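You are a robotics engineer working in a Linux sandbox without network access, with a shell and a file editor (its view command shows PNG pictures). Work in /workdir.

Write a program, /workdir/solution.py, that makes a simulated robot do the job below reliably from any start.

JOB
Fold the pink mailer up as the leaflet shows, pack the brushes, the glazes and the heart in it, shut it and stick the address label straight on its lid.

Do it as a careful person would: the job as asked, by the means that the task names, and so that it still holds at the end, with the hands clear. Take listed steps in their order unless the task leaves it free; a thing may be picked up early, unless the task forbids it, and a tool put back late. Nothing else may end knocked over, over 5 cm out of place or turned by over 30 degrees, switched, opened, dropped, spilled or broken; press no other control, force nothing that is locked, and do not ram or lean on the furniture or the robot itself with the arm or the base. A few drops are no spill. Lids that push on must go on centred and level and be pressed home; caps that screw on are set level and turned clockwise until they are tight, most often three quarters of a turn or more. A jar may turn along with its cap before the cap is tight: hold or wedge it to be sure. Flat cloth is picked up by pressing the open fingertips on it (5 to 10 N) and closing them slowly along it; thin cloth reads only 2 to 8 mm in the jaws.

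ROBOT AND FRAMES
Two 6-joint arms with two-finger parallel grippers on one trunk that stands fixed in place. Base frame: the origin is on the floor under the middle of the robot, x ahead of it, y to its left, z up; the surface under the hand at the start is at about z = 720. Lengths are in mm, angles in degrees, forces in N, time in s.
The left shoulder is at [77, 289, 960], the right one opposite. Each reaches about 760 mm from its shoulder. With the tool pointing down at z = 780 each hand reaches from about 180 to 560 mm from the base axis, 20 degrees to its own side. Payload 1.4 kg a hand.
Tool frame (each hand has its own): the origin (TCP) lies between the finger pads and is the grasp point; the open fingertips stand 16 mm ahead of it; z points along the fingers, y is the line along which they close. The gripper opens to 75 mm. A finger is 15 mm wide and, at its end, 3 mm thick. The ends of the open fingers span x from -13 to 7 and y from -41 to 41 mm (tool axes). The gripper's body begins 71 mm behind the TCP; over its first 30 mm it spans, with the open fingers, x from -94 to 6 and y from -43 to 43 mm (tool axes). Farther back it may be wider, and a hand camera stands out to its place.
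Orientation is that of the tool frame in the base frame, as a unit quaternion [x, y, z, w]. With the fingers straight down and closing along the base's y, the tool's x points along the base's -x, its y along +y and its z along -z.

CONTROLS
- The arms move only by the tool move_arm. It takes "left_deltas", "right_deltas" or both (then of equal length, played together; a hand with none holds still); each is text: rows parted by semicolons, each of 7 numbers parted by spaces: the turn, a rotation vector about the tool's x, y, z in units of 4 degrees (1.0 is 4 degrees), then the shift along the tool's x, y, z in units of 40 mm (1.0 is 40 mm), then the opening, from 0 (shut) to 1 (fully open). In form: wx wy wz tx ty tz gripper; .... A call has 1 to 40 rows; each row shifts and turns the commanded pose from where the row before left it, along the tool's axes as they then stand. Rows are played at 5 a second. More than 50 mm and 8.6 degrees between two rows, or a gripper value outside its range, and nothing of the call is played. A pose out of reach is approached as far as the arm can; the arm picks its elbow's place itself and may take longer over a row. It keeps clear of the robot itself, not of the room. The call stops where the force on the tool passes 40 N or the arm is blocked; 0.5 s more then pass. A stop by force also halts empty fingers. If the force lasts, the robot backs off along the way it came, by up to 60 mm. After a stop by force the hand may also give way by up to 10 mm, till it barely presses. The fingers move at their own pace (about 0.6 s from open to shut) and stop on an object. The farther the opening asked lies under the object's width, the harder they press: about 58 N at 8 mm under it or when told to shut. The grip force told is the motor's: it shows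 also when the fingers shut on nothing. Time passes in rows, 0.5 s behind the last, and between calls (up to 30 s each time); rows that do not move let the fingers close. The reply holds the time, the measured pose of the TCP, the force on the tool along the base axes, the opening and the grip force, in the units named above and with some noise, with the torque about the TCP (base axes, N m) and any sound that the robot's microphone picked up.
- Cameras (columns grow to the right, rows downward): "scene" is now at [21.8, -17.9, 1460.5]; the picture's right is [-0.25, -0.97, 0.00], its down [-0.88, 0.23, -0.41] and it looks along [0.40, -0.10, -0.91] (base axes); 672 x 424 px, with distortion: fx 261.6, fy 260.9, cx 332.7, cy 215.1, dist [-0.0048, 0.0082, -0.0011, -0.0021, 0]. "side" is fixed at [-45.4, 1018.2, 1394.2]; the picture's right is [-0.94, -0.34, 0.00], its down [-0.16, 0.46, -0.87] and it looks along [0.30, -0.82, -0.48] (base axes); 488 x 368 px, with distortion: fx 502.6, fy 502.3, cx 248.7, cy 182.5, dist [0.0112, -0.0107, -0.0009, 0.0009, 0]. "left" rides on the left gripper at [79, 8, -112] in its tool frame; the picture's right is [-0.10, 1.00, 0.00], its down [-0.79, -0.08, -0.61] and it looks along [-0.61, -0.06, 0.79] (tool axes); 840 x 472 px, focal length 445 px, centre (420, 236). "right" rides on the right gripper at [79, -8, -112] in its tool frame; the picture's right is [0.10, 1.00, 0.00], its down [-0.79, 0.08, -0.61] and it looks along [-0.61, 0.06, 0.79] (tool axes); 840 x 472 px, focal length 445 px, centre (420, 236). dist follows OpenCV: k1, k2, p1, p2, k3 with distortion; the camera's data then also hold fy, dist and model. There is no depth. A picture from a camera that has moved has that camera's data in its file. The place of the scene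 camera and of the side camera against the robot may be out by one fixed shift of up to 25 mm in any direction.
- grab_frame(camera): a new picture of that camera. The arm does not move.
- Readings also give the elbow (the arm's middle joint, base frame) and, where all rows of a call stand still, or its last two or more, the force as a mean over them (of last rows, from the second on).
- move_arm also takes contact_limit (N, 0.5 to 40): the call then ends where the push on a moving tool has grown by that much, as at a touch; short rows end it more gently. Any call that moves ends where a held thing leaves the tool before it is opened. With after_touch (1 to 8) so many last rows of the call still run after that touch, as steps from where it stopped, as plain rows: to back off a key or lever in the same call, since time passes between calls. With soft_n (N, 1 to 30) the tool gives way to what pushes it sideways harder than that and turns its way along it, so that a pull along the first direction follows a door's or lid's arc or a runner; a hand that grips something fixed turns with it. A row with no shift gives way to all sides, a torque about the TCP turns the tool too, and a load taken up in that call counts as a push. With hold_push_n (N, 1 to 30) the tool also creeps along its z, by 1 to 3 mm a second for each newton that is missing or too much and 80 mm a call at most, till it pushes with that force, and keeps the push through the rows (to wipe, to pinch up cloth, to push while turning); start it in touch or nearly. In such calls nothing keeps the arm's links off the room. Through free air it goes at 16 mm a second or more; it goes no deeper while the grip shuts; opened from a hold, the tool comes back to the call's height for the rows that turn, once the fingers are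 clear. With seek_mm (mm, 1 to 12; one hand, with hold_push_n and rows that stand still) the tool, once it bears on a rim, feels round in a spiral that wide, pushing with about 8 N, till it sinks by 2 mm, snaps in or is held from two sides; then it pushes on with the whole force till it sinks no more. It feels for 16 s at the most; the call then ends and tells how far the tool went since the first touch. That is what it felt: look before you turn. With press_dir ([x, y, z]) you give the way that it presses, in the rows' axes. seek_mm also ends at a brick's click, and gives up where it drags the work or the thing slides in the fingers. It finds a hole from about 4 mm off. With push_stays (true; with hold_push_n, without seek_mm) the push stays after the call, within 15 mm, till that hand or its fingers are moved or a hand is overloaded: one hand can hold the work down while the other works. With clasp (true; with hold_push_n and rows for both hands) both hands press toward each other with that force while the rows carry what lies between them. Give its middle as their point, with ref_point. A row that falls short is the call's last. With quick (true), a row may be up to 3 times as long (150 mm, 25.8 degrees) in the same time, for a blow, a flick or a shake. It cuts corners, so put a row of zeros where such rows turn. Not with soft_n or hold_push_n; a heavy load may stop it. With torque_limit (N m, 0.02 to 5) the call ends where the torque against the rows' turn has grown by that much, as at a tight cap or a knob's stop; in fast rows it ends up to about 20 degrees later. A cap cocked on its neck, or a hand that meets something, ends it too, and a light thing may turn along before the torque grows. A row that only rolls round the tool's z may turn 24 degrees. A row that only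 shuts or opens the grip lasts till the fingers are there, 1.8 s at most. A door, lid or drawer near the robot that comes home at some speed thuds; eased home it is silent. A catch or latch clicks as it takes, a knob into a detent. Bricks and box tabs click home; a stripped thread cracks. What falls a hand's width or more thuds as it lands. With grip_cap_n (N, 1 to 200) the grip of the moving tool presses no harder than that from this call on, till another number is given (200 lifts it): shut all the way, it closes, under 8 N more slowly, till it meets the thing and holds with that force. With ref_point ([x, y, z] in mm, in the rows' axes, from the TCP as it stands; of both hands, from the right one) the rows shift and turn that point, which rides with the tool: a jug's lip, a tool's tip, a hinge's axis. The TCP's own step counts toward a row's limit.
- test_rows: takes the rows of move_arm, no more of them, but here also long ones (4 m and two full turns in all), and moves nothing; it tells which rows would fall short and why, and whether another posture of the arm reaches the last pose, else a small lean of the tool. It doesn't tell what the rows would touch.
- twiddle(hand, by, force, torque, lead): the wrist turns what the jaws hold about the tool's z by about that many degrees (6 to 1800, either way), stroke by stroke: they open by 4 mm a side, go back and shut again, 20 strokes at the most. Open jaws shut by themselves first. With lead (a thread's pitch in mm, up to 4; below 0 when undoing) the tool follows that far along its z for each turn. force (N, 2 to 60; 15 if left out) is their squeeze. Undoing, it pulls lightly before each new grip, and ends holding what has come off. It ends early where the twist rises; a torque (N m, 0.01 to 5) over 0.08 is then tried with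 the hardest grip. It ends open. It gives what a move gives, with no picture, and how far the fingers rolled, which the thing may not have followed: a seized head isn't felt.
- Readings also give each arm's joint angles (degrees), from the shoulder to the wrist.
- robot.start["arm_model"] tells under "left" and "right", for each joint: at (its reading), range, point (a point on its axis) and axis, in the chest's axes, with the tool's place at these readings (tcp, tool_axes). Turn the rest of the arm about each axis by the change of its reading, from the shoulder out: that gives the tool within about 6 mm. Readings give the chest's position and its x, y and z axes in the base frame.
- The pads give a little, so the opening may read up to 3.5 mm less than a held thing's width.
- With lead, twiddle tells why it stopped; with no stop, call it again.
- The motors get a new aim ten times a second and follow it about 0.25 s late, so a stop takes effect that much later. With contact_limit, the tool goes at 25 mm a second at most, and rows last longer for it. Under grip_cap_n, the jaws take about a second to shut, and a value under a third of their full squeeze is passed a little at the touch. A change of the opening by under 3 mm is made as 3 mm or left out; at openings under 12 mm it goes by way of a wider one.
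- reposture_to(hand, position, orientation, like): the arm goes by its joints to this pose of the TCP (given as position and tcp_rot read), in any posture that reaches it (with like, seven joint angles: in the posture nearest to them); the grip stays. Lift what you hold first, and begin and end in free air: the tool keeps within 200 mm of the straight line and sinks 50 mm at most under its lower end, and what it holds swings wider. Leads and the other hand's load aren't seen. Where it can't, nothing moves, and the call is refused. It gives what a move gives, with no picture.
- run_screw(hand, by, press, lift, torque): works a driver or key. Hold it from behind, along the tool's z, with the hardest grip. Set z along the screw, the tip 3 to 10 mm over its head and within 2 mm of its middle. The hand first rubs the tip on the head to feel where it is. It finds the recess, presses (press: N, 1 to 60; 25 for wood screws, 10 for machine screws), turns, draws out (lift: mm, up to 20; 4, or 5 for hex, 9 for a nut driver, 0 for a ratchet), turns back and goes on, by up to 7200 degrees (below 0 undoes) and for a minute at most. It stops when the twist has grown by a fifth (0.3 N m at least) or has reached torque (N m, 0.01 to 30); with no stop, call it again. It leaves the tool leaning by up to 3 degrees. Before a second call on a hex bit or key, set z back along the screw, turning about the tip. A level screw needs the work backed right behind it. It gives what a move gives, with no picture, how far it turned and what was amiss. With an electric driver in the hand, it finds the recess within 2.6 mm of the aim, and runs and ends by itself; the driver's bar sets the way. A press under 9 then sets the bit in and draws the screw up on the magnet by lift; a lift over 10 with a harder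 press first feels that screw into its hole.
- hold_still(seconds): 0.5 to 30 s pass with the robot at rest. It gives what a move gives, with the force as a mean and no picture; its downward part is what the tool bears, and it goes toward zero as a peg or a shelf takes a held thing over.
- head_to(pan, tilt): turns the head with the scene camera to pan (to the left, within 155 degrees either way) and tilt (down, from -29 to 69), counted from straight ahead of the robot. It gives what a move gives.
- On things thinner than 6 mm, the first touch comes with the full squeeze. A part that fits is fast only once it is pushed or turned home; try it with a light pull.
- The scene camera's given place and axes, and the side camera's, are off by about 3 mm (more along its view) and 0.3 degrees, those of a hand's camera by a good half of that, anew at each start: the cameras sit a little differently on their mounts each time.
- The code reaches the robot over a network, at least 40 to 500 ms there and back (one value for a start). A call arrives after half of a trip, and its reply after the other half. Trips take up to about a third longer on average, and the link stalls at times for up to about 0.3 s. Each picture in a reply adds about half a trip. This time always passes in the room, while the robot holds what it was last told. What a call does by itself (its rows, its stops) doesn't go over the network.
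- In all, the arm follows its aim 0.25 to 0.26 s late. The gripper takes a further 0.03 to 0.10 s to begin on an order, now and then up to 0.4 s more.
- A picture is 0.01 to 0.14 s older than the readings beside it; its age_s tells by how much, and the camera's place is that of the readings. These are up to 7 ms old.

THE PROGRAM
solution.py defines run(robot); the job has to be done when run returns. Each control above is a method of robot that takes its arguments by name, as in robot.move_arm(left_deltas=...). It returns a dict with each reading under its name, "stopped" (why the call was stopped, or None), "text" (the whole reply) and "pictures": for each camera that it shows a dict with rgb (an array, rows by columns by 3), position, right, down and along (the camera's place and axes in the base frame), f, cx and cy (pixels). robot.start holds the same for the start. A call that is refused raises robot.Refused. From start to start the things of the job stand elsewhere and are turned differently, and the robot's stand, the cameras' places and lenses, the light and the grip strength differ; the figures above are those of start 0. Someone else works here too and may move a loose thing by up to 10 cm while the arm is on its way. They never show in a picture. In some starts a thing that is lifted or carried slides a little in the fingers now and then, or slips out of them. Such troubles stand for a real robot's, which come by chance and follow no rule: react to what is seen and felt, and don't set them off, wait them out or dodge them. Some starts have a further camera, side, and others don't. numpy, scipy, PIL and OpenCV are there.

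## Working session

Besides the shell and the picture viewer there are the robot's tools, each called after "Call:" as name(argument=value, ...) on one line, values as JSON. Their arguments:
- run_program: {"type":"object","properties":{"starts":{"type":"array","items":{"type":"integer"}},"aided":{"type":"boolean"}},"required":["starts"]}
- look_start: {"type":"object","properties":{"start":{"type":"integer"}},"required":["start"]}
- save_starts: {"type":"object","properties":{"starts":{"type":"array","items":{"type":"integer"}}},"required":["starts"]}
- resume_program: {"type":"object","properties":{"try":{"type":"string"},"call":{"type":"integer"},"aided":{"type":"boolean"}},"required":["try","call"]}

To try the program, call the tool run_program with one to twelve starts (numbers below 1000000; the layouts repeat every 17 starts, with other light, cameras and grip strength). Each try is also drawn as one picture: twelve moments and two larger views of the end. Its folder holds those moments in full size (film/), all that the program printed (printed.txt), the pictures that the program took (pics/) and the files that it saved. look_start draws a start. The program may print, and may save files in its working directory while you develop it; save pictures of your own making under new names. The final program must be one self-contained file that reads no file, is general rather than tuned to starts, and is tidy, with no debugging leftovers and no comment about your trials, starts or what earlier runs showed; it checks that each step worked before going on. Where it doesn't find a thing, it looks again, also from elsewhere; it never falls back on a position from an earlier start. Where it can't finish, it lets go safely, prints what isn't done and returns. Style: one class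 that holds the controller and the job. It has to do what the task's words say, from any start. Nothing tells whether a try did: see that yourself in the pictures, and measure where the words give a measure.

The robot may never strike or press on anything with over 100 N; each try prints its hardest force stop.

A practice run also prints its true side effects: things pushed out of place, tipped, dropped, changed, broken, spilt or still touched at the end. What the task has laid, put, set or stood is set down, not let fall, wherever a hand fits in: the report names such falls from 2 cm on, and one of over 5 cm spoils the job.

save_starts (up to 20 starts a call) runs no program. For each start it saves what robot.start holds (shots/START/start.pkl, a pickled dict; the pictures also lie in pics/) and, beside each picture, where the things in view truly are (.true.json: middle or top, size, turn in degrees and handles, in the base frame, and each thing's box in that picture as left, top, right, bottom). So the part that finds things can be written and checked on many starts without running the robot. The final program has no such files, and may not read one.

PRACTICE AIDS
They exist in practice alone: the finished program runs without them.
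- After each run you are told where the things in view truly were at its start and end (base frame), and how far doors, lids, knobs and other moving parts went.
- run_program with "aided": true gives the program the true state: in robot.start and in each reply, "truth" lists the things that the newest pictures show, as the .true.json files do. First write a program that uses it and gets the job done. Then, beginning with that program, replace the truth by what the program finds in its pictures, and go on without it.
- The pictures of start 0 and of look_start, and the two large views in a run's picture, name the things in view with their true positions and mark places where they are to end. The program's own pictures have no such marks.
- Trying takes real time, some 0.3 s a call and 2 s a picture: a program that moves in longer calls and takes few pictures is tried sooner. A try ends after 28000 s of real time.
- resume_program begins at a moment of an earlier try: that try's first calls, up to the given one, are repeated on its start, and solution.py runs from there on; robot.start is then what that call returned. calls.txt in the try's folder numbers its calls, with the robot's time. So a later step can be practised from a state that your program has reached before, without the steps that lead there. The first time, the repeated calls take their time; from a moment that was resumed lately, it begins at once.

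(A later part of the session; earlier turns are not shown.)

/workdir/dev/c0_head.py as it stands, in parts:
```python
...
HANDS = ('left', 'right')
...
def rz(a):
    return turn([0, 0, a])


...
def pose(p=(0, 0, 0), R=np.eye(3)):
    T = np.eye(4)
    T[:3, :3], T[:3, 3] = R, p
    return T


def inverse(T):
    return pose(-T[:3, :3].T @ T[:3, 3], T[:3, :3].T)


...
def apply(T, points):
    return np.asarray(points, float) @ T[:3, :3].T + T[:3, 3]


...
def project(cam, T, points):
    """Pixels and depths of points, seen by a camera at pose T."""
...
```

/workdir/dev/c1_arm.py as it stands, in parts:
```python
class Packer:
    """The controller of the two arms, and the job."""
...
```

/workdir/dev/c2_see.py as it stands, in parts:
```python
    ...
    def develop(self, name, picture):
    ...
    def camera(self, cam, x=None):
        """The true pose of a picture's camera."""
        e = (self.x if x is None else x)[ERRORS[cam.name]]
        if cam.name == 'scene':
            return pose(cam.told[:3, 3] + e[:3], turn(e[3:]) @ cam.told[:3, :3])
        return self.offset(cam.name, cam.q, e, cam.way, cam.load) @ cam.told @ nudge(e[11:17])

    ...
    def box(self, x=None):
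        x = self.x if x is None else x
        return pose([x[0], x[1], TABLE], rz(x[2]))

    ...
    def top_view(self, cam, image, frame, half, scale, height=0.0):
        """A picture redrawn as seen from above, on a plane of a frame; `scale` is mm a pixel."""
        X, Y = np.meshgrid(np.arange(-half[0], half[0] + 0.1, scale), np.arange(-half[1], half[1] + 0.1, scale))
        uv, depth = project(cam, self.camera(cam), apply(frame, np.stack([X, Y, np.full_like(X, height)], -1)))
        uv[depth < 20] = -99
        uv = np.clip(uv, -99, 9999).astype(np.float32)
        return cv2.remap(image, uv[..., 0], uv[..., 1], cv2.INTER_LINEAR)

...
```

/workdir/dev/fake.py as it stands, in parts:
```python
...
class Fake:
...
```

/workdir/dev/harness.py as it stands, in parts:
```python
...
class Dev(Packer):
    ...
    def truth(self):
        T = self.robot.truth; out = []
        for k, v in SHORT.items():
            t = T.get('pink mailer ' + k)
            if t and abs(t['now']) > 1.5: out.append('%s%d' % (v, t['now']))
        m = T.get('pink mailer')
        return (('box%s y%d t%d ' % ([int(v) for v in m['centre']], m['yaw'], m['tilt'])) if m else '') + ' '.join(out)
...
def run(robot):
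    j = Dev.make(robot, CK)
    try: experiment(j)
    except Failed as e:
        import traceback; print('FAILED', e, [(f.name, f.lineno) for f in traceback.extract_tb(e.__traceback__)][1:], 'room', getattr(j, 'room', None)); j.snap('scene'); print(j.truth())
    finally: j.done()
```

Call:
run_program(starts=[17,18,19,20,21,22], aided=true)

```text
start 17: the program ran to its end; ended at 69 s after 28 calls; force stops 0; side effects: none; picture: runs/052_start17/film.png
truly, at the start (base frame, mm): pink mailer middle [275.0, -116.0, 721.0], turned -119.0 degrees; brushes middle [275.0, 272.0, 738.0], turned 68.0 degrees; pink mailer inside top [278.0, -118.0, 723.0], turned -119.0 degrees; glazes middle [346.0, 246.0, 739.0], turned 73.0 degrees; heart middle [424.0, 240.0, 738.0], turned 64.0 degrees; address label middle [350.0, -489.0, 795.0], turned -108.0 degrees; pink mailer back wall middle [354.0, -160.0, 721.0], turned to -0.0 degrees (shut 90.0, open 0.0); pink mailer left outer wall middle [337.0, -2.0, 721.0], turned to -0.0 degrees (shut 90.0, open 0.0); pink mailer left back ear middle [411.0, -52.0, 721.0], turned to 0.0 degrees (shut 90.0, open 0.0); pink mailer front wall middle [195.0, -73.0, 721.0], turned to 0.0 degrees (shut 90.0, open 0.0); pink mailer left front ear middle [255.0, 33.0, 721.0], turned to -0.0 degrees (shut 90.0, open 0.0); pink mailer left wall top middle [354.0, 29.0, 721.0], turned to -0.0 degrees (shut 90.0, open 0.0); pink mailer right outer wall middle [212.0, -230.0, 721.0], turned to -0.0 degrees (shut 90.0, open 0.0); pink mailer lid middle [432.0, -202.0, 721.0], turned to 0.0 degrees (shut 90.0, open 0.0); pink mailer right back ear middle [295.0, -265.0, 721.0], turned to 0.0 degrees (shut 90.0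, open 0.0); pink mailer left lid wing middle [486.0, -106.0, 721.0], turned to 0.0 degrees (shut 90.0, open 0.0)
truly, at the end (base frame, mm): pink mailer middle [275.0, -116.0, 721.0], turned -119.0 degrees; brushes middle [275.0, 272.0, 738.0], turned 68.0 degrees; pink mailer inside top [278.0, -118.0, 723.0], turned -119.0 degrees; glazes middle [346.0, 246.0, 739.0], turned 73.0 degrees; heart middle [424.0, 240.0, 738.0], turned 64.0 degrees; address label middle [350.0, -489.0, 795.0], turned -108.0 degrees; label feeder middle [393.0, -503.0, 757.0], turned -108.0 degrees; goods board middle [346.0, 246.0, 725.0], turned 70.0 degrees; pink mailer left inner wall middle [370.0, 59.0, 721.0], turned to 0.0 degrees (shut 90.0, open 0.0); pink mailer right lid wing middle [380.0, -299.0, 721.0], turned to 0.0 degrees (shut 90.0, open 0.0); pink mailer left wall top middle [354.0, 29.0, 721.0], turned to -0.0 degrees (shut 90.0, open 0.0); pink mailer left front ear middle [255.0, 33.0, 721.0], turned to -0.0 degrees (shut 90.0, open 0.0); pink mailer right back ear middle [295.0, -265.0, 721.0], turned to 0.0 degrees (shut 90.0, open 0.0); pink mailer left outer wall middle [337.0, -2.0, 721.0], turned to -0.0 degrees (shut 90.0, open 0.0); pink mailer right inner wall middle [179.0, -291.0, 721.0], turned to 0.0 degrees (shut 90.0, open 0.0); pink mailer right wall top middle [196.0, -261.0, 721.0], turned to -0.0 degrees (shut 90.0, open 0.0)
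truly, parts that move: pink mailer back wall turns from 90 (shut) to 0 (open) degrees: -0 at the start, -0 to -0 on the way, -0 at the end; pink mailer left outer wall turns from 90 (shut) to 0 (open) degrees: -0 at the start, -0 to -0 on the way, -0 at the end; pink mailer left back ear turns from 90 (shut) to 0 (open) degrees: 0 at the start, 0 to 0 on the way, 0 at the end; pink mailer front wall turns from 90 (shut) to 0 (open) degrees: 0 at the start, 0 to 0 on the way, 0 at the end; pink mailer left front ear turns from 90 (shut) to 0 (open) degrees: -0 at the start, -0 to -0 on the way, -0 at the end; pink mailer left wall top turns from 90 (shut) to 0 (open) degrees: -0 at the start, -0 to -0 on the way, -0 at the end; pink mailer right outer wall turns from 90 (shut) to 0 (open) degrees: -0 at the start, -0 to -0 on the way, -0 at the end; pink mailer lid turns from 90 (shut) to 0 (open) degrees: 0 at the start, 0 to 0 on the way, 0 at the end
  realign left [10.7 14.4 -2.3]
  realign right [-11.7   7.9   1.3]
[ 291.  -117.2 -118.5] box[275, -116, 721] y-119 t0 
MARK cal call 24

start 18: the program ran to its end; ended at 61 s after 26 calls; force stops 0; side effects: none; picture: runs/052_start18/film.png
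truly, at the start (base frame, mm): pink mailer middle [447.0, -172.0, 721.0], turned -75.0 degrees; brushes middle [489.0, 202.0, 738.0], turned 85.0 degrees; pink mailer inside top [451.0, -171.0, 723.0], turned -75.0 degrees; glazes middle [564.0, 199.0, 739.0], turned 90.0 degrees; heart middle [641.0, 215.0, 738.0], turned 81.0 degrees; address label middle [478.0, -503.0, 795.0], turned -128.0 degrees; pink mailer right front ear middle [393.0, -312.0, 721.0], turned to -0.0 degrees (shut 90.0, open 0.0); label feeder middle [514.0, -531.0, 757.0], turned -128.0 degrees; pink mailer right inner wall middle [499.0, -364.0, 721.0], turned to 0.0 degrees (shut 90.0, open 0.0); pink mailer right wall top middle [490.0, -331.0, 721.0], turned to -0.0 degrees (shut 90.0, open 0.0); pink mailer right outer wall middle [481.0, -297.0, 721.0], turned to -0.0 degrees (shut 90.0, open 0.0); pink mailer front wall middle [360.0, -195.0, 721.0], turned to 0.0 degrees (shut 90.0, open 0.0); goods board middle [564.0, 199.0, 725.0], turned 87.0 degrees
truly, at the end (base frame, mm): pink mailer middle [447.0, -172.0, 721.0], turned -75.0 degrees; brushes middle [489.0, 202.0, 738.0], turned 85.0 degrees; pink mailer inside top [451.0, -171.0, 723.0], turned -75.0 degrees; glazes middle [564.0, 199.0, 739.0], turned 90.0 degrees; heart middle [641.0, 215.0, 738.0], turned 81.0 degrees; address label middle [478.0, -503.0, 795.0], turned -128.0 degrees; label feeder middle [514.0, -531.0, 757.0], turned -128.0 degrees; goods board middle [564.0, 199.0, 725.0], turned 87.0 degrees; pink mailer right inner wall middle [499.0, -364.0, 721.0], turned to 0.0 degrees (shut 90.0, open 0.0); pink mailer right wall top middle [490.0, -331.0, 721.0], turned to -0.0 degrees (shut 90.0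, open 0.0); pink mailer right outer wall middle [481.0, -297.0, 721.0], turned to -0.0 degrees (shut 90.0, open 0.0); pink mailer right front ear middle [393.0, -312.0, 721.0], turned to -0.0 degrees (shut 90.0, open 0.0); pink mailer left inner wall middle [396.0, 20.0, 721.0], turned to 0.0 degrees (shut 90.0, open 0.0); pink mailer right back ear middle [565.0, -266.0, 721.0], turned to -0.0 degrees (shut 90.0, open 0.0); pink mailer left lid wing middle [593.0, -19.0, 721.0], turned to 0.0 degrees (shut 90.0, open 0.0); pink mailer left back ear middle [502.0, -32.0, 721.0], turned to 0.0 degrees (shut 90.0, open 0.0)
truly, parts that move: pink mailer right front ear turns from 90 (shut) to 0 (open) degrees: -0 at the start, -0 to -0 on the way, -0 at the end; pink mailer right inner wall turns from 90 (shut) to 0 (open) degrees: 0 at the start, 0 to 0 on the way, 0 at the end; pink mailer right wall top turns from 90 (shut) to 0 (open) degrees: -0 at the start, -0 to -0 on the way, -0 at the end; pink mailer right outer wall turns from 90 (shut) to 0 (open) degrees: -0 at the start, -0 to -0 on the way, -0 at the end; pink mailer front wall turns from 90 (shut) to 0 (open) degrees: 0 at the start, 0 to 0 on the way, 0 at the end; pink mailer right back ear turns from 90 (shut) to 0 (open) degrees: -0 at the start, -0 to -0 on the way, -0 at the end; pink mailer left front ear turns from 90 (shut) to 0 (open) degrees: -0 at the start, -0 to -0 on the way, -0 at the end; pink mailer back wall turns from 90 (shut) to 0 (open) degrees: -0 at the start, -0 to -0 on the way, -0 at the end
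[ 454.4 -168.7  -74.8] box[447, -172, 721] y-75 t0 
MARK cal call 22

start 19: the program ran to its end; ended at 65 s after 27 calls; force stops 0; side effects: none; picture: runs/052_start19/film.png
truly, at the start (base frame, mm): pink mailer middle [322.0, -22.0, 721.0], turned -79.0 degrees; brushes middle [518.0, 297.0, 738.0], turned -175.0 degrees; pink mailer inside top [326.0, -21.0, 723.0], turned -79.0 degrees; glazes middle [509.0, 371.0, 739.0], turned -170.0 degrees; heart middle [480.0, 444.0, 738.0], turned -179.0 degrees; address label middle [348.0, -412.0, 795.0], turned -90.0 degrees; pink mailer right outer wall middle [346.0, -150.0, 721.0], turned to -0.0 degrees (shut 90.0, open 0.0); pink mailer front wall middle [234.0, -38.0, 721.0], turned to 0.0 degrees (shut 90.0, open 0.0); pink mailer right front ear middle [257.0, -157.0, 721.0], turned to -0.0 degrees (shut 90.0, open 0.0); pink mailer right wall top middle [353.0, -184.0, 721.0], turned to -0.0 degrees (shut 90.0, open 0.0); pink mailer back wall middle [412.0, -5.0, 721.0], turned to -0.0 degrees (shut 90.0, open 0.0); pink mailer right back ear middle [432.0, -124.0, 721.0], turned to 0.0 degrees (shut 90.0, open 0.0); pink mailer right inner wall middle [359.0, -217.0, 721.0], turned to 0.0 degrees (shut 90.0, open 0.0); pink mailer left outer wall middle [299.0, 106.0, 721.0], turned to -0.0 degrees (shut 90.0, open 0.0); pink mailer left front ear middle [213.0, 81.0, 721.0], turned to -0.0 degrees (shut 90.0, open 0.0); pink mailer lid middle [499.0, 11.0, 721.0], turned to 0.0 degrees (shut 90.0, open 0.0)
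truly, at the end (base frame, mm): pink mailer middle [322.0, -22.0, 721.0], turned -79.0 degrees; brushes middle [518.0, 297.0, 738.0], turned -175.0 degrees; pink mailer inside top [326.0, -21.0, 723.0], turned -79.0 degrees; glazes middle [509.0, 371.0, 739.0], turned -170.0 degrees; heart middle [480.0, 444.0, 738.0], turned -179.0 degrees; address label middle [348.0, -412.0, 795.0], turned -90.0 degrees; label feeder middle [393.0, -413.0, 757.0], turned -90.0 degrees; goods board middle [509.0, 371.0, 725.0], turned -173.0 degrees; pink mailer right inner wall middle [359.0, -217.0, 721.0], turned to 0.0 degrees (shut 90.0, open 0.0); pink mailer right wall top middle [353.0, -184.0, 721.0], turned to -0.0 degrees (shut 90.0, open 0.0); pink mailer left lid wing middle [479.0, 120.0, 721.0], turned to 0.0 degrees (shut 90.0, open 0.0); pink mailer right outer wall middle [346.0, -150.0, 721.0], turned to -0.0 degrees (shut 90.0, open 0.0); pink mailer right front ear middle [257.0, -157.0, 721.0], turned to -0.0 degrees (shut 90.0, open 0.0); pink mailer left back ear middle [388.0, 114.0, 721.0], turned to 0.0 degrees (shut 90.0, open 0.0); pink mailer left inner wall middle [286.0, 174.0, 721.0], turned to 0.0 degrees (shut 90.0, open 0.0); pink mailer right back ear middle [432.0, -124.0, 721.0], turned to 0.0 degrees (shut 90.0, open 0.0)
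truly, parts that move: pink mailer right outer wall turns from 90 (shut) to 0 (open) degrees: -0 at the start, -0 to -0 on the way, -0 at the end; pink mailer front wall turns from 90 (shut) to 0 (open) degrees: 0 at the start, 0 to 0 on the way, 0 at the end; pink mailer right front ear turns from 90 (shut) to 0 (open) degrees: -0 at the start, -0 to -0 on the way, -0 at the end; pink mailer right wall top turns from 90 (shut) to 0 (open) degrees: -0 at the start, -0 to -0 on the way, -0 at the end; pink mailer back wall turns from 90 (shut) to 0 (open) degrees: -0 at the start, -0 to -0 on the way, -0 at the end; pink mailer right back ear turns from 90 (shut) to 0 (open) degrees: 0 at the start, 0 to 0 on the way, 0 at the end; pink mailer right inner wall turns from 90 (shut) to 0 (open) degrees: 0 at the start, 0 to 0 on the way, 0 at the end; pink mailer left outer wall turns from 90 (shut) to 0 (open) degrees: -0 at the start, -0 to -0 on the way, -0 at the end
  realign right [-9.8  5.  -4.5]
[329.6 -24.8 -79.6] box[322, -22, 721] y-79 t0 
MARK cal call 23

start 20: the program ran to its end; ended at 64 s after 28 calls; force stops 0; side effects: none; picture: runs/052_start20/film.png
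truly, at the start (base frame, mm): pink mailer middle [310.0, -84.0, 721.0], turned -59.0 degrees; brushes middle [257.0, 235.0, 738.0], turned 176.0 degrees; pink mailer inside top [314.0, -82.0, 723.0], turned -59.0 degrees; glazes middle [261.0, 310.0, 739.0], turned -179.0 degrees; heart middle [244.0, 387.0, 738.0], turned 172.0 degrees; address label middle [289.0, -422.0, 795.0], turned -89.0 degrees; pink mailer back wall middle [388.0, -37.0, 721.0], turned to -0.0 degrees (shut 90.0, open 0.0); pink mailer front wall middle [233.0, -131.0, 721.0], turned to 0.0 degrees (shut 90.0, open 0.0); pink mailer left outer wall middle [243.0, 27.0, 721.0], turned to -0.0 degrees (shut 90.0, open 0.0); pink mailer right outer wall middle [378.0, -195.0, 721.0], turned to -0.0 degrees (shut 90.0, open 0.0); pink mailer left back ear middle [323.0, 66.0, 721.0], turned to 0.0 degrees (shut 90.0, open 0.0); pink mailer right back ear middle [449.0, -141.0, 721.0], turned to 0.0 degrees (shut 90.0, open 0.0); pink mailer lid middle [464.0, 9.0, 721.0], turned to 0.0 degrees (shut 90.0, open 0.0); pink mailer left front ear middle [171.0, -27.0, 721.0], turned to -0.0 degrees (shut 90.0, open 0.0); pink mailer right front ear middle [297.0, -234.0, 721.0], turned to -0.0 degrees (shut 90.0, open 0.0); pink mailer left wall top middle [225.0, 57.0, 721.0], turned to -0.0 degrees (shut 90.0, open 0.0)
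truly, at the end (base frame, mm): pink mailer middle [310.0, -84.0, 721.0], turned -59.0 degrees; brushes middle [257.0, 235.0, 738.0], turned 176.0 degrees; pink mailer inside top [314.0, -82.0, 723.0], turned -59.0 degrees; glazes middle [261.0, 310.0, 739.0], turned -179.0 degrees; heart middle [244.0, 387.0, 738.0], turned 172.0 degrees; address label middle [289.0, -422.0, 795.0], turned -89.0 degrees; label feeder middle [334.0, -421.0, 757.0], turned -89.0 degrees; goods board middle [261.0, 310.0, 725.0], turned 178.0 degrees; pink mailer right front ear middle [297.0, -234.0, 721.0], turned to -0.0 degrees (shut 90.0, open 0.0); pink mailer right inner wall middle [414.0, -254.0, 721.0], turned to 0.0 degrees (shut 90.0, open 0.0); pink mailer right wall top middle [396.0, -225.0, 721.0], turned to -0.0 degrees (shut 90.0, open 0.0); pink mailer right outer wall middle [378.0, -195.0, 721.0], turned to -0.0 degrees (shut 90.0, open 0.0); pink mailer left inner wall middle [207.0, 86.0, 721.0], turned to 0.0 degrees (shut 90.0, open 0.0); pink mailer left back ear middle [323.0, 66.0, 721.0], turned to 0.0 degrees (shut 90.0, open 0.0); pink mailer left lid wing middle [407.0, 104.0, 721.0], turned to 0.0 degrees (shut 90.0, open 0.0); pink mailer left wall top middle [225.0, 57.0, 721.0], turned to -0.0 degrees (shut 90.0, open 0.0)
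truly, parts that move: pink mailer back wall turns from 90 (shut) to 0 (open) degrees: -0 at the start, -0 to -0 on the way, -0 at the end; pink mailer front wall turns from 90 (shut) to 0 (open) degrees: 0 at the start, 0 to 0 on the way, 0 at the end; pink mailer left outer wall turns from 90 (shut) to 0 (open) degrees: -0 at the start, -0 to -0 on the way, -0 at the end; pink mailer right outer wall turns from 90 (shut) to 0 (open) degrees: -0 at the start, -0 to -0 on the way, -0 at the end; pink mailer left back ear turns from 90 (shut) to 0 (open) degrees: 0 at the start, 0 to 0 on the way, 0 at the end; pink mailer right back ear turns from 90 (shut) to 0 (open) degrees: 0 at the start, 0 to 0 on the way, 0 at the end; pink mailer lid turns from 90 (shut) to 0 (open) degrees: 0 at the start, 0 to 0 on the way, 0 at the end; pink mailer left front ear turns from 90 (shut) to 0 (open) degrees: -0 at the start, -0 to -0 on the way, -0 at the end
  realign left [-22.3  -0.8  -5.4]
  realign right [  6.3 -14.7  -4.8]
[299.  -88.2 -58.6] box[310, -84, 721] y-59 t0 
MARK cal call 24

start 21: the program ran to its end; ended at 68 s after 27 calls; force stops 0; side effects: none; picture: runs/052_start21/film.png
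truly, at the start (base frame, mm): pink mailer middle [225.0, 38.0, 721.0], turned -92.0 degrees; brushes middle [341.0, 430.0, 738.0], turned -91.0 degrees; pink mailer inside top [228.0, 38.0, 723.0], turned -92.0 degrees; glazes middle [266.0, 429.0, 739.0], turned -86.0 degrees; heart middle [191.0, 407.0, 738.0], turned -95.0 degrees; address label middle [285.0, -314.0, 795.0], turned -108.0 degrees; pink mailer back wall middle [315.0, 34.0, 721.0], turned to -0.0 degrees (shut 90.0, open 0.0); goods board middle [266.0, 429.0, 725.0], turned -89.0 degrees; pink mailer right back ear middle [308.0, -87.0, 721.0], turned to -0.0 degrees (shut 90.0, open 0.0); pink mailer left inner wall middle [233.0, 237.0, 721.0], turned to 0.0 degrees (shut 90.0, open 0.0); pink mailer right outer wall middle [219.0, -92.0, 721.0], turned to -0.0 degrees (shut 90.0, open 0.0); pink mailer lid middle [404.0, 30.0, 721.0], turned to 0.0 degrees (shut 90.0, open 0.0); pink mailer front wall middle [134.0, 42.0, 721.0], turned to 0.0 degrees (shut 90.0, open 0.0); pink mailer right wall top middle [217.0, -126.0, 721.0], turned to 0.0 degrees (shut 90.0, open 0.0); pink mailer left back ear middle [319.0, 155.0, 721.0], turned to 0.0 degrees (shut 90.0, open 0.0); pink mailer right lid wing middle [400.0, -80.0, 721.0], turned to 0.0 degrees (shut 90.0, open 0.0)
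truly, at the end (base frame, mm): pink mailer middle [225.0, 38.0, 721.0], turned -92.0 degrees; brushes middle [341.0, 430.0, 738.0], turned -91.0 degrees; pink mailer inside top [228.0, 38.0, 723.0], turned -92.0 degrees; glazes middle [266.0, 429.0, 739.0], turned -86.0 degrees; heart middle [191.0, 407.0, 738.0], turned -95.0 degrees; address label middle [285.0, -314.0, 795.0], turned -108.0 degrees; label feeder middle [328.0, -328.0, 757.0], turned -108.0 degrees; goods board middle [266.0, 429.0, 725.0], turned -89.0 degrees; pink mailer right inner wall middle [216.0, -161.0, 721.0], turned to 0.0 degrees (shut 90.0, open 0.0); pink mailer left inner wall middle [233.0, 237.0, 721.0], turned to 0.0 degrees (shut 90.0, open 0.0); pink mailer right wall top middle [217.0, -126.0, 721.0], turned to 0.0 degrees (shut 90.0, open 0.0); pink mailer left wall top middle [232.0, 203.0, 721.0], turned to 0.0 degrees (shut 90.0, open 0.0); pink mailer right back ear middle [308.0, -87.0, 721.0], turned to -0.0 degrees (shut 90.0, open 0.0); pink mailer right outer wall middle [219.0, -92.0, 721.0], turned to -0.0 degrees (shut 90.0, open 0.0); pink mailer left outer wall middle [230.0, 168.0, 721.0], turned to -0.0 degrees (shut 90.0, open 0.0); pink mailer right lid wing middle [400.0, -80.0, 721.0], turned to 0.0 degrees (shut 90.0, open 0.0)
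truly, parts that move: pink mailer back wall turns from 90 (shut) to 0 (open) degrees: -0 at the start, -0 to -0 on the way, -0 at the end; pink mailer right back ear turns from 90 (shut) to 0 (open) degrees: -0 at the start, -0 to -0 on the way, -0 at the end; pink mailer left inner wall turns from 90 (shut) to 0 (open) degrees: 0 at the start, 0 to 0 on the way, 0 at the end; pink mailer right outer wall turns from 90 (shut) to 0 (open) degrees: -0 at the start, -0 to -0 on the way, -0 at the end; pink mailer lid turns from 90 (shut) to 0 (open) degrees: 0 at the start, 0 to 0 on the way, 0 at the end; pink mailer front wall turns from 90 (shut) to 0 (open) degrees: 0 at the start, 0 to 0 on the way, 0 at the end; pink mailer right wall top turns from 90 (shut) to 0 (open) degrees: 0 at the start, 0 to 0 on the way, 0 at the end; pink mailer left back ear turns from 90 (shut) to 0 (open) degrees: 0 at the start, 0 to 0 on the way, 0 at the end
  realign right [13.1 -0.6  0.7]
[219.3  40.4 -92.7] box[225, 38, 721] y-92 t0 
MARK cal call 23

start 22: the program ran to its end; ended at 64 s after 26 calls; force stops 0; side effects: none; picture: runs/052_start22/film.png
truly, at the start (base frame, mm): pink mailer middle [440.0, -172.0, 721.0], turned -94.0 degrees; brushes middle [573.0, 357.0, 738.0], turned 55.0 degrees; pink mailer inside top [444.0, -172.0, 723.0], turned -94.0 degrees; glazes middle [636.0, 316.0, 739.0], turned 60.0 degrees; heart middle [711.0, 291.0, 738.0], turned 51.0 degrees; address label middle [547.0, -490.0, 795.0], turned -121.0 degrees; pink mailer front wall middle [350.0, -165.0, 721.0], turned to 0.0 degrees (shut 90.0, open 0.0); pink mailer left front ear middle [360.0, -44.0, 721.0], turned to -0.0 degrees (shut 90.0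, open 0.0); pink mailer right front ear middle [342.0, -286.0, 721.0], turned to -0.0 degrees (shut 90.0, open 0.0); pink mailer left outer wall middle [449.0, -42.0, 721.0], turned to -0.0 degrees (shut 90.0, open 0.0); pink mailer left wall top middle [452.0, -7.0, 721.0], turned to -0.0 degrees (shut 90.0, open 0.0); pink mailer right outer wall middle [431.0, -301.0, 721.0], turned to -0.0 degrees (shut 90.0, open 0.0); pink mailer left inner wall middle [454.0, 27.0, 721.0], turned to 0.0 degrees (shut 90.0, open 0.0); pink mailer back wall middle [530.0, -178.0, 721.0], turned to -0.0 degrees (shut 90.0, open 0.0); pink mailer right wall top middle [428.0, -336.0, 721.0], turned to 0.0 degrees (shut 90.0, open 0.0); pink mailer left back ear middle [537.0, -57.0, 721.0], turned to 0.0 degrees (shut 90.0, open 0.0)
truly, at the end (base frame, mm): pink mailer middle [440.0, -172.0, 721.0], turned -94.0 degrees; brushes middle [573.0, 357.0, 738.0], turned 55.0 degrees; pink mailer inside top [444.0, -172.0, 723.0], turned -94.0 degrees; glazes middle [636.0, 316.0, 739.0], turned 60.0 degrees; heart middle [711.0, 291.0, 738.0], turned 51.0 degrees; address label middle [547.0, -490.0, 795.0], turned -121.0 degrees; label feeder middle [585.0, -513.0, 757.0], turned -121.0 degrees; goods board middle [636.0, 316.0, 725.0], turned 57.0 degrees; pink mailer right inner wall middle [426.0, -370.0, 721.0], turned to 0.0 degrees (shut 90.0, open 0.0); pink mailer right wall top middle [428.0, -336.0, 721.0], turned to 0.0 degrees (shut 90.0, open 0.0); pink mailer right back ear middle [520.0, -299.0, 721.0], turned to 0.0 degrees (shut 90.0, open 0.0); pink mailer right lid wing middle [612.0, -295.0, 721.0], turned to 0.0 degrees (shut 90.0, open 0.0); pink mailer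 right outer wall middle [431.0, -301.0, 721.0], turned to -0.0 degrees (shut 90.0, open 0.0); pink mailer right front ear middle [342.0, -286.0, 721.0], turned to -0.0 degrees (shut 90.0, open 0.0); pink mailer left inner wall middle [454.0, 27.0, 721.0], turned to 0.0 degrees (shut 90.0, open 0.0); pink mailer back wall middle [530.0, -178.0, 721.0], turned to -0.0 degrees (shut 90.0, open 0.0)
truly, parts that move: pink mailer front wall turns from 90 (shut) to 0 (open) degrees: 0 at the start, 0 to 0 on the way, 0 at the end; pink mailer left front ear turns from 90 (shut) to 0 (open) degrees: -0 at the start, -0 to -0 on the way, -0 at the end; pink mailer right front ear turns from 90 (shut) to 0 (open) degrees: -0 at the start, -0 to -0 on the way, -0 at the end; pink mailer left outer wall turns from 90 (shut) to 0 (open) degrees: -0 at the start, -0 to -0 on the way, -0 at the end; pink mailer left wall top turns from 90 (shut) to 0 (open) degrees: -0 at the start, -0 to -0 on the way, -0 at the end; pink mailer right outer wall turns from 90 (shut) to 0 (open) degrees: -0 at the start, -0 to -0 on the way, -0 at the end; pink mailer left inner wall turns from 90 (shut) to 0 (open) degrees: 0 at the start, 0 to 0 on the way, 0 at the end; pink mailer back wall turns from 90 (shut) to 0 (open) degrees: -0 at the start, -0 to -0 on the way, -0 at the end
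[ 437.6 -172.8  -94.1] box[440, -172, 721] y-94 t0 
MARK cal call 22
```

```bash
ls /workdir/runs | tail -7
```

```text
051_start8
052_start17
052_start18
052_start19
052_start20
052_start21
052_start22
```

```bash
cd /workdir/dev && cat > pdata.py <<'E'
exec(open('/workdir/dev/fake.py').read())
_J={}
def load(run):
    """pictures of a run, with a controller that holds the estimate of that moment"""
    n=int(run.split('start')[-1]); out=[]
    for d in pickle.load(open(f'/workdir/runs/{run}/data.pkl','rb')):
        j=Packer(Fake(n%17)); j.x=d['x'].copy(); j.P=d['P'].copy()
        for h in HANDS: j.arms[h].q=d['q'][h]
        c=SimpleNamespace(**d['cam']); pic=dict(rgb=c.raw,position=c.told[:3,3],right=c.told[:3,0],down=c.told[:3,1],along=c.told[:3,2],f=c.fx,fy=c.fy,cx=c.cx,cy=c.cy,dist=c.dist)
        cam=j.develop(c.name,pic)
        if c.name in HANDS: cam.way=c.way
        out.append(SimpleNamespace(j=j,cam=cam,tag=d['tag'],truth=d['truth'],d=d))
    return out
def sheet(tiles,cols,path='/tmp/m.png',w=None):
    if w: tiles=[cv2.resize(t,(w,int(t.shape[0]*w/t.shape[1])),interpolation=cv2.INTER_AREA) for t in tiles]
    H=max(t.shape[0] for t in tiles); W=max(t.shape[1] for t in tiles)
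    tiles=[np.pad(t if t.ndim==3 else np.dstack([t]*3),((0,H-t.shape[0]),(0,W-t.shape[1]),(0,0))) for t in tiles]
    tiles+=[tiles[0]*0]*(-len(tiles)%cols)
    cv2.imwrite(path,np.vstack([np.hstack(tiles[i:i+cols]) for i in range(0,len(tiles),cols)]).clip(0,255).astype(np.uint8)[...,::-1])
E
cat > t4.py <<'E'
exec(open('pdata.py').read())
D=[load('052_start%d'%n) for n in range(17,23)]
sheet([d[0].cam.raw for d in D],2,'/tmp/m1.png'); sheet([e.cam.raw for d in D for e in d[1:]],4,'/tmp/m2.png',420)
for k in ('brushes','glazes','heart','goods board','address label','label feeder'): print(D[0][2].truth[k])
E
python3 t4.py
```

```text
{'name': 'brushes', 'centre': [275.0, 272.0, 738.0], 'size': [130.0, 28.0, 16.0], 'yaw': 68.0, 'tilt': 0, 'foot_top_z': [730.0, 746.0]}
{'name': 'glazes', 'centre': [346.0, 246.0, 739.0], 'size': [112.0, 26.0, 18.0], 'yaw': 73.0, 'tilt': 0, 'foot_top_z': [730.0, 748.0]}
{'name': 'heart', 'centre': [424.0, 240.0, 738.0], 'size': [54.0, 49.0, 17.0], 'yaw': 64.0, 'tilt': 0, 'foot_top_z': [730.0, 747.0]}
{'name': 'goods board', 'centre': [346.0, 246.0, 725.0], 'size': [170.0, 240.0, 10.0], 'yaw': 70.0, 'tilt': 0, 'foot_top_z': [720.0, 730.0]}
{'name': 'address label', 'centre': [350.0, -489.0, 795.0], 'size': [50.0, 76.0, 0.0], 'yaw': -108.0, 'tilt': 0, 'foot_top_z': [795.0, 796.0]}
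{'name': 'label feeder', 'centre': [393.0, -503.0, 757.0], 'size': [120.0, 118.0, 75.0], 'yaw': -108.0, 'tilt': 0, 'foot_top_z': [720.0, 795.0]}
```

View /tmp/m1.png

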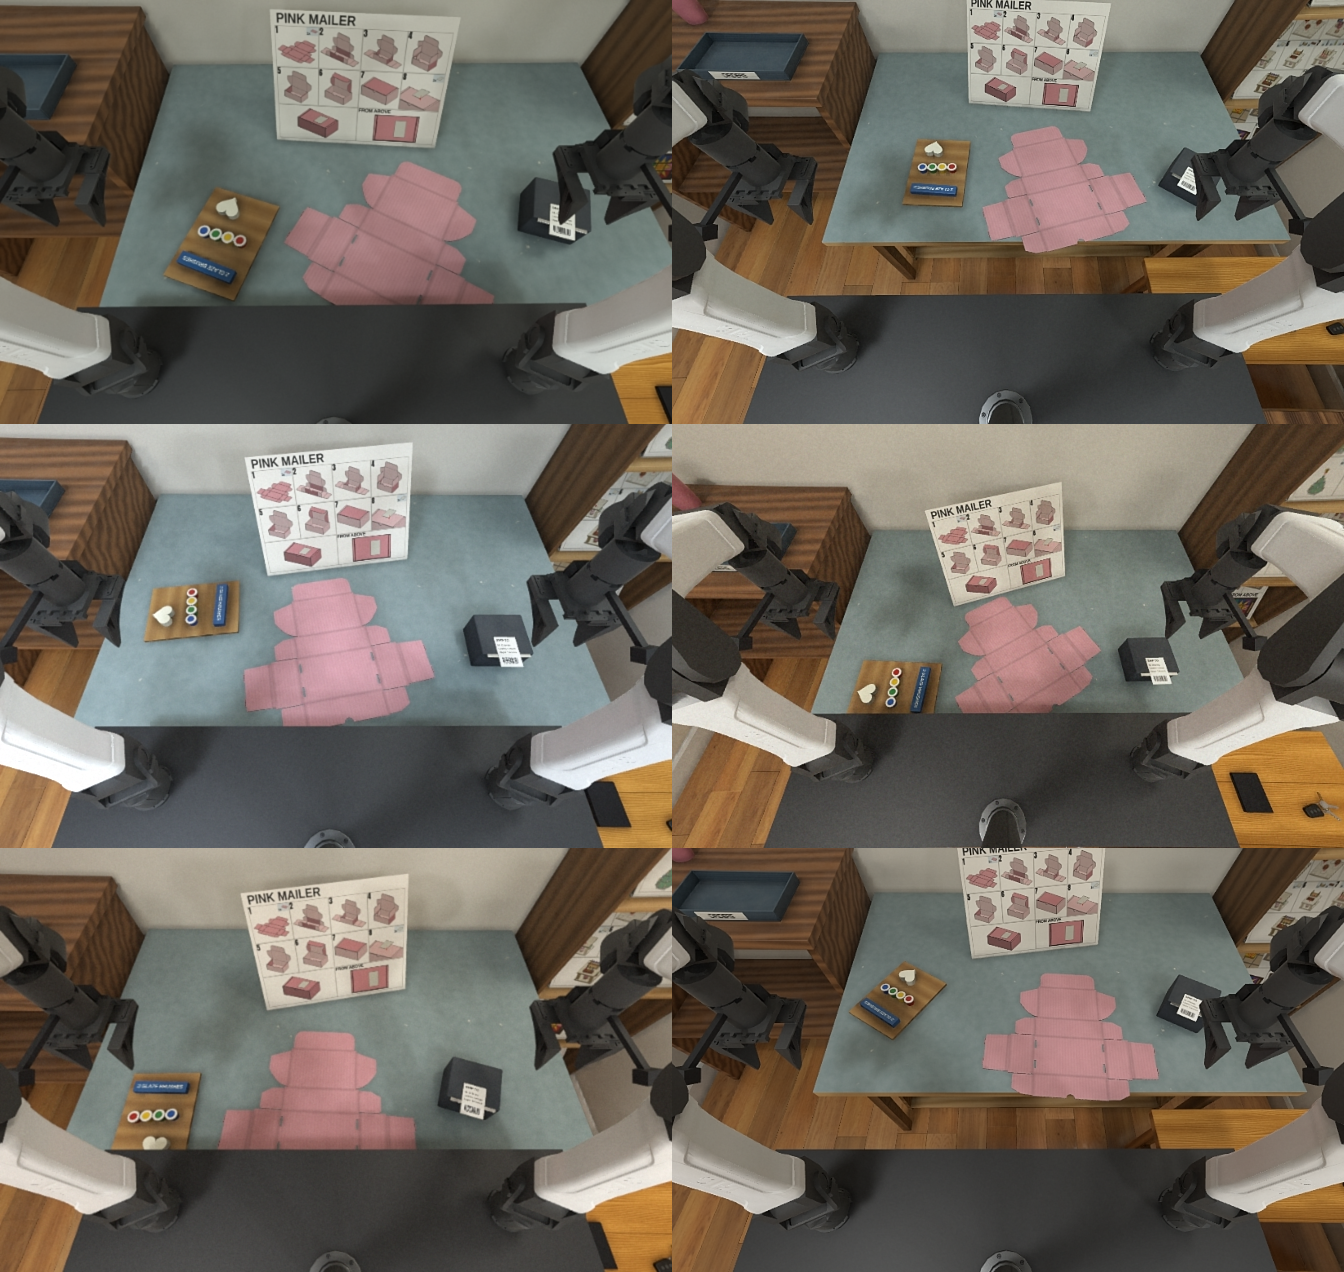

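View /tmp/m2.png

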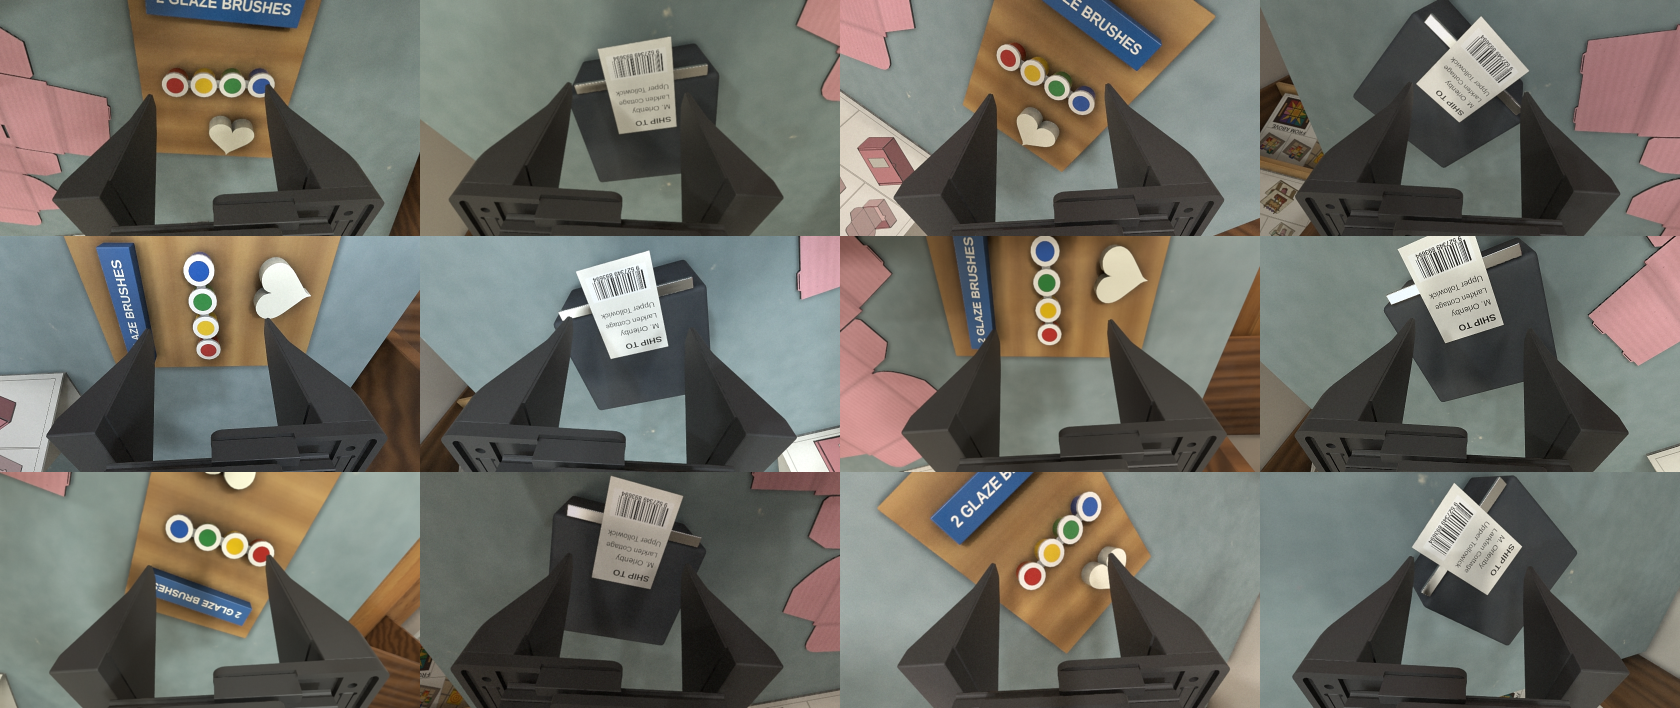

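```bash
cd /workdir/dev && cat > t4.py <<'E'
exec(open('pdata.py').read())
def mine(e,name,z=None):
    m=e.truth['pink mailer']; t=e.truth[name]
    G=e.j.box()@inverse(pose([*m['centre'][:2],720],rz(m['yaw'])))
    return G@pose([*t['centre'][:2],t['foot_top_z'][1] if z is None else z],rz(t['yaw']))
tiles=[]
for n,k,name,half,z in ((19,1,'heart',(50,50),None),(20,1,'heart',(50,50),None),(19,1,'glazes',(75,30),None),(21,1,'brushes',(85,30),None),(19,2,'address label',(85,125),795),(22,2,'address label',(85,125),795)):
    e=load('052_start%d'%n)[k]; v=e.j.top_view(e.cam,e.cam.raw,mine(e,name,z),half,0.4)[::-1].copy()
    for g in range(-120,121,10):
        u=int((g+half[0])/0.4); w=int((half[1]-g)/0.4)
        cv2.line(v,(u,0),(u,12 if g%50==0 else 5),(255,255,0),1); cv2.line(v,(0,w),(12 if g%50==0 else 5,w),(255,255,0),1)
    tiles.append(v)
a=np.zeros((630,430,3),np.uint8); a[:251,:251]=tiles[0]; a[255:406,:376]=tiles[2]; a[410:561,:426]=tiles[3]
sheet([a,tiles[4],tiles[5]],3)
for n in range(17,23):
    e=load('052_start%d'%n); out=[]
    for k,name,p,z in ((1,'glazes',(-43,0),None),(1,'glazes',(-14,0),None),(1,'glazes',(14,0),None),(1,'glazes',(43,0),None),(1,'glazes',(14,11),None),(1,'glazes',(0,30),730),(1,'brushes',(0,-10),None),(2,'address label',(18,30),795),(2,'address label',(0,60),795),(0,'pink mailer',(160,200),720),(0,'pink mailer',(0,0),720)):
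        uv=project(e[k].cam,e[k].j.camera(e[k].cam),apply(mine(e[k],name,z),[*p,0]))[0].astype(int)
        out.append('%d,%d,%d'%tuple(e[k].cam.rgb[uv[1],uv[0]]) if 0<=uv[1]<e[k].cam.rgb.shape[0] else '-')
    print(' '.join(out))
E
python3 t4.py; wc -l /tmp/map*.log
```

```text
140,47,37 191,156,33 64,127,64 54,86,146 157,152,133 135,99,61 37,79,121 161,155,136 37,38,37 104,119,115 157,115,116
154,53,44 191,152,41 68,124,66 55,81,135 111,111,90 121,88,52 49,79,117 218,215,200 53,55,56 108,124,119 196,148,153
161,56,53 222,192,54 62,144,78 45,99,192 243,247,248 148,116,77 57,88,134 244,249,245 51,55,61 138,156,160 219,168,181
179,51,41 213,170,22 51,118,54 48,79,138 214,203,183 138,101,61 53,79,111 192,189,176 46,49,50 118,129,122 197,142,141
174,49,39 236,194,30 57,135,62 45,89,159 105,83,55 127,95,57 60,83,110 150,143,130 40,40,39 121,132,125 173,120,118
181,50,42 224,179,47 75,128,71 104,120,159 72,82,40 152,110,70 55,94,143 179,177,165 58,60,61 109,119,113 193,141,143
   4 /tmp/map0.log
   4 /tmp/map1.log
   8 total
```

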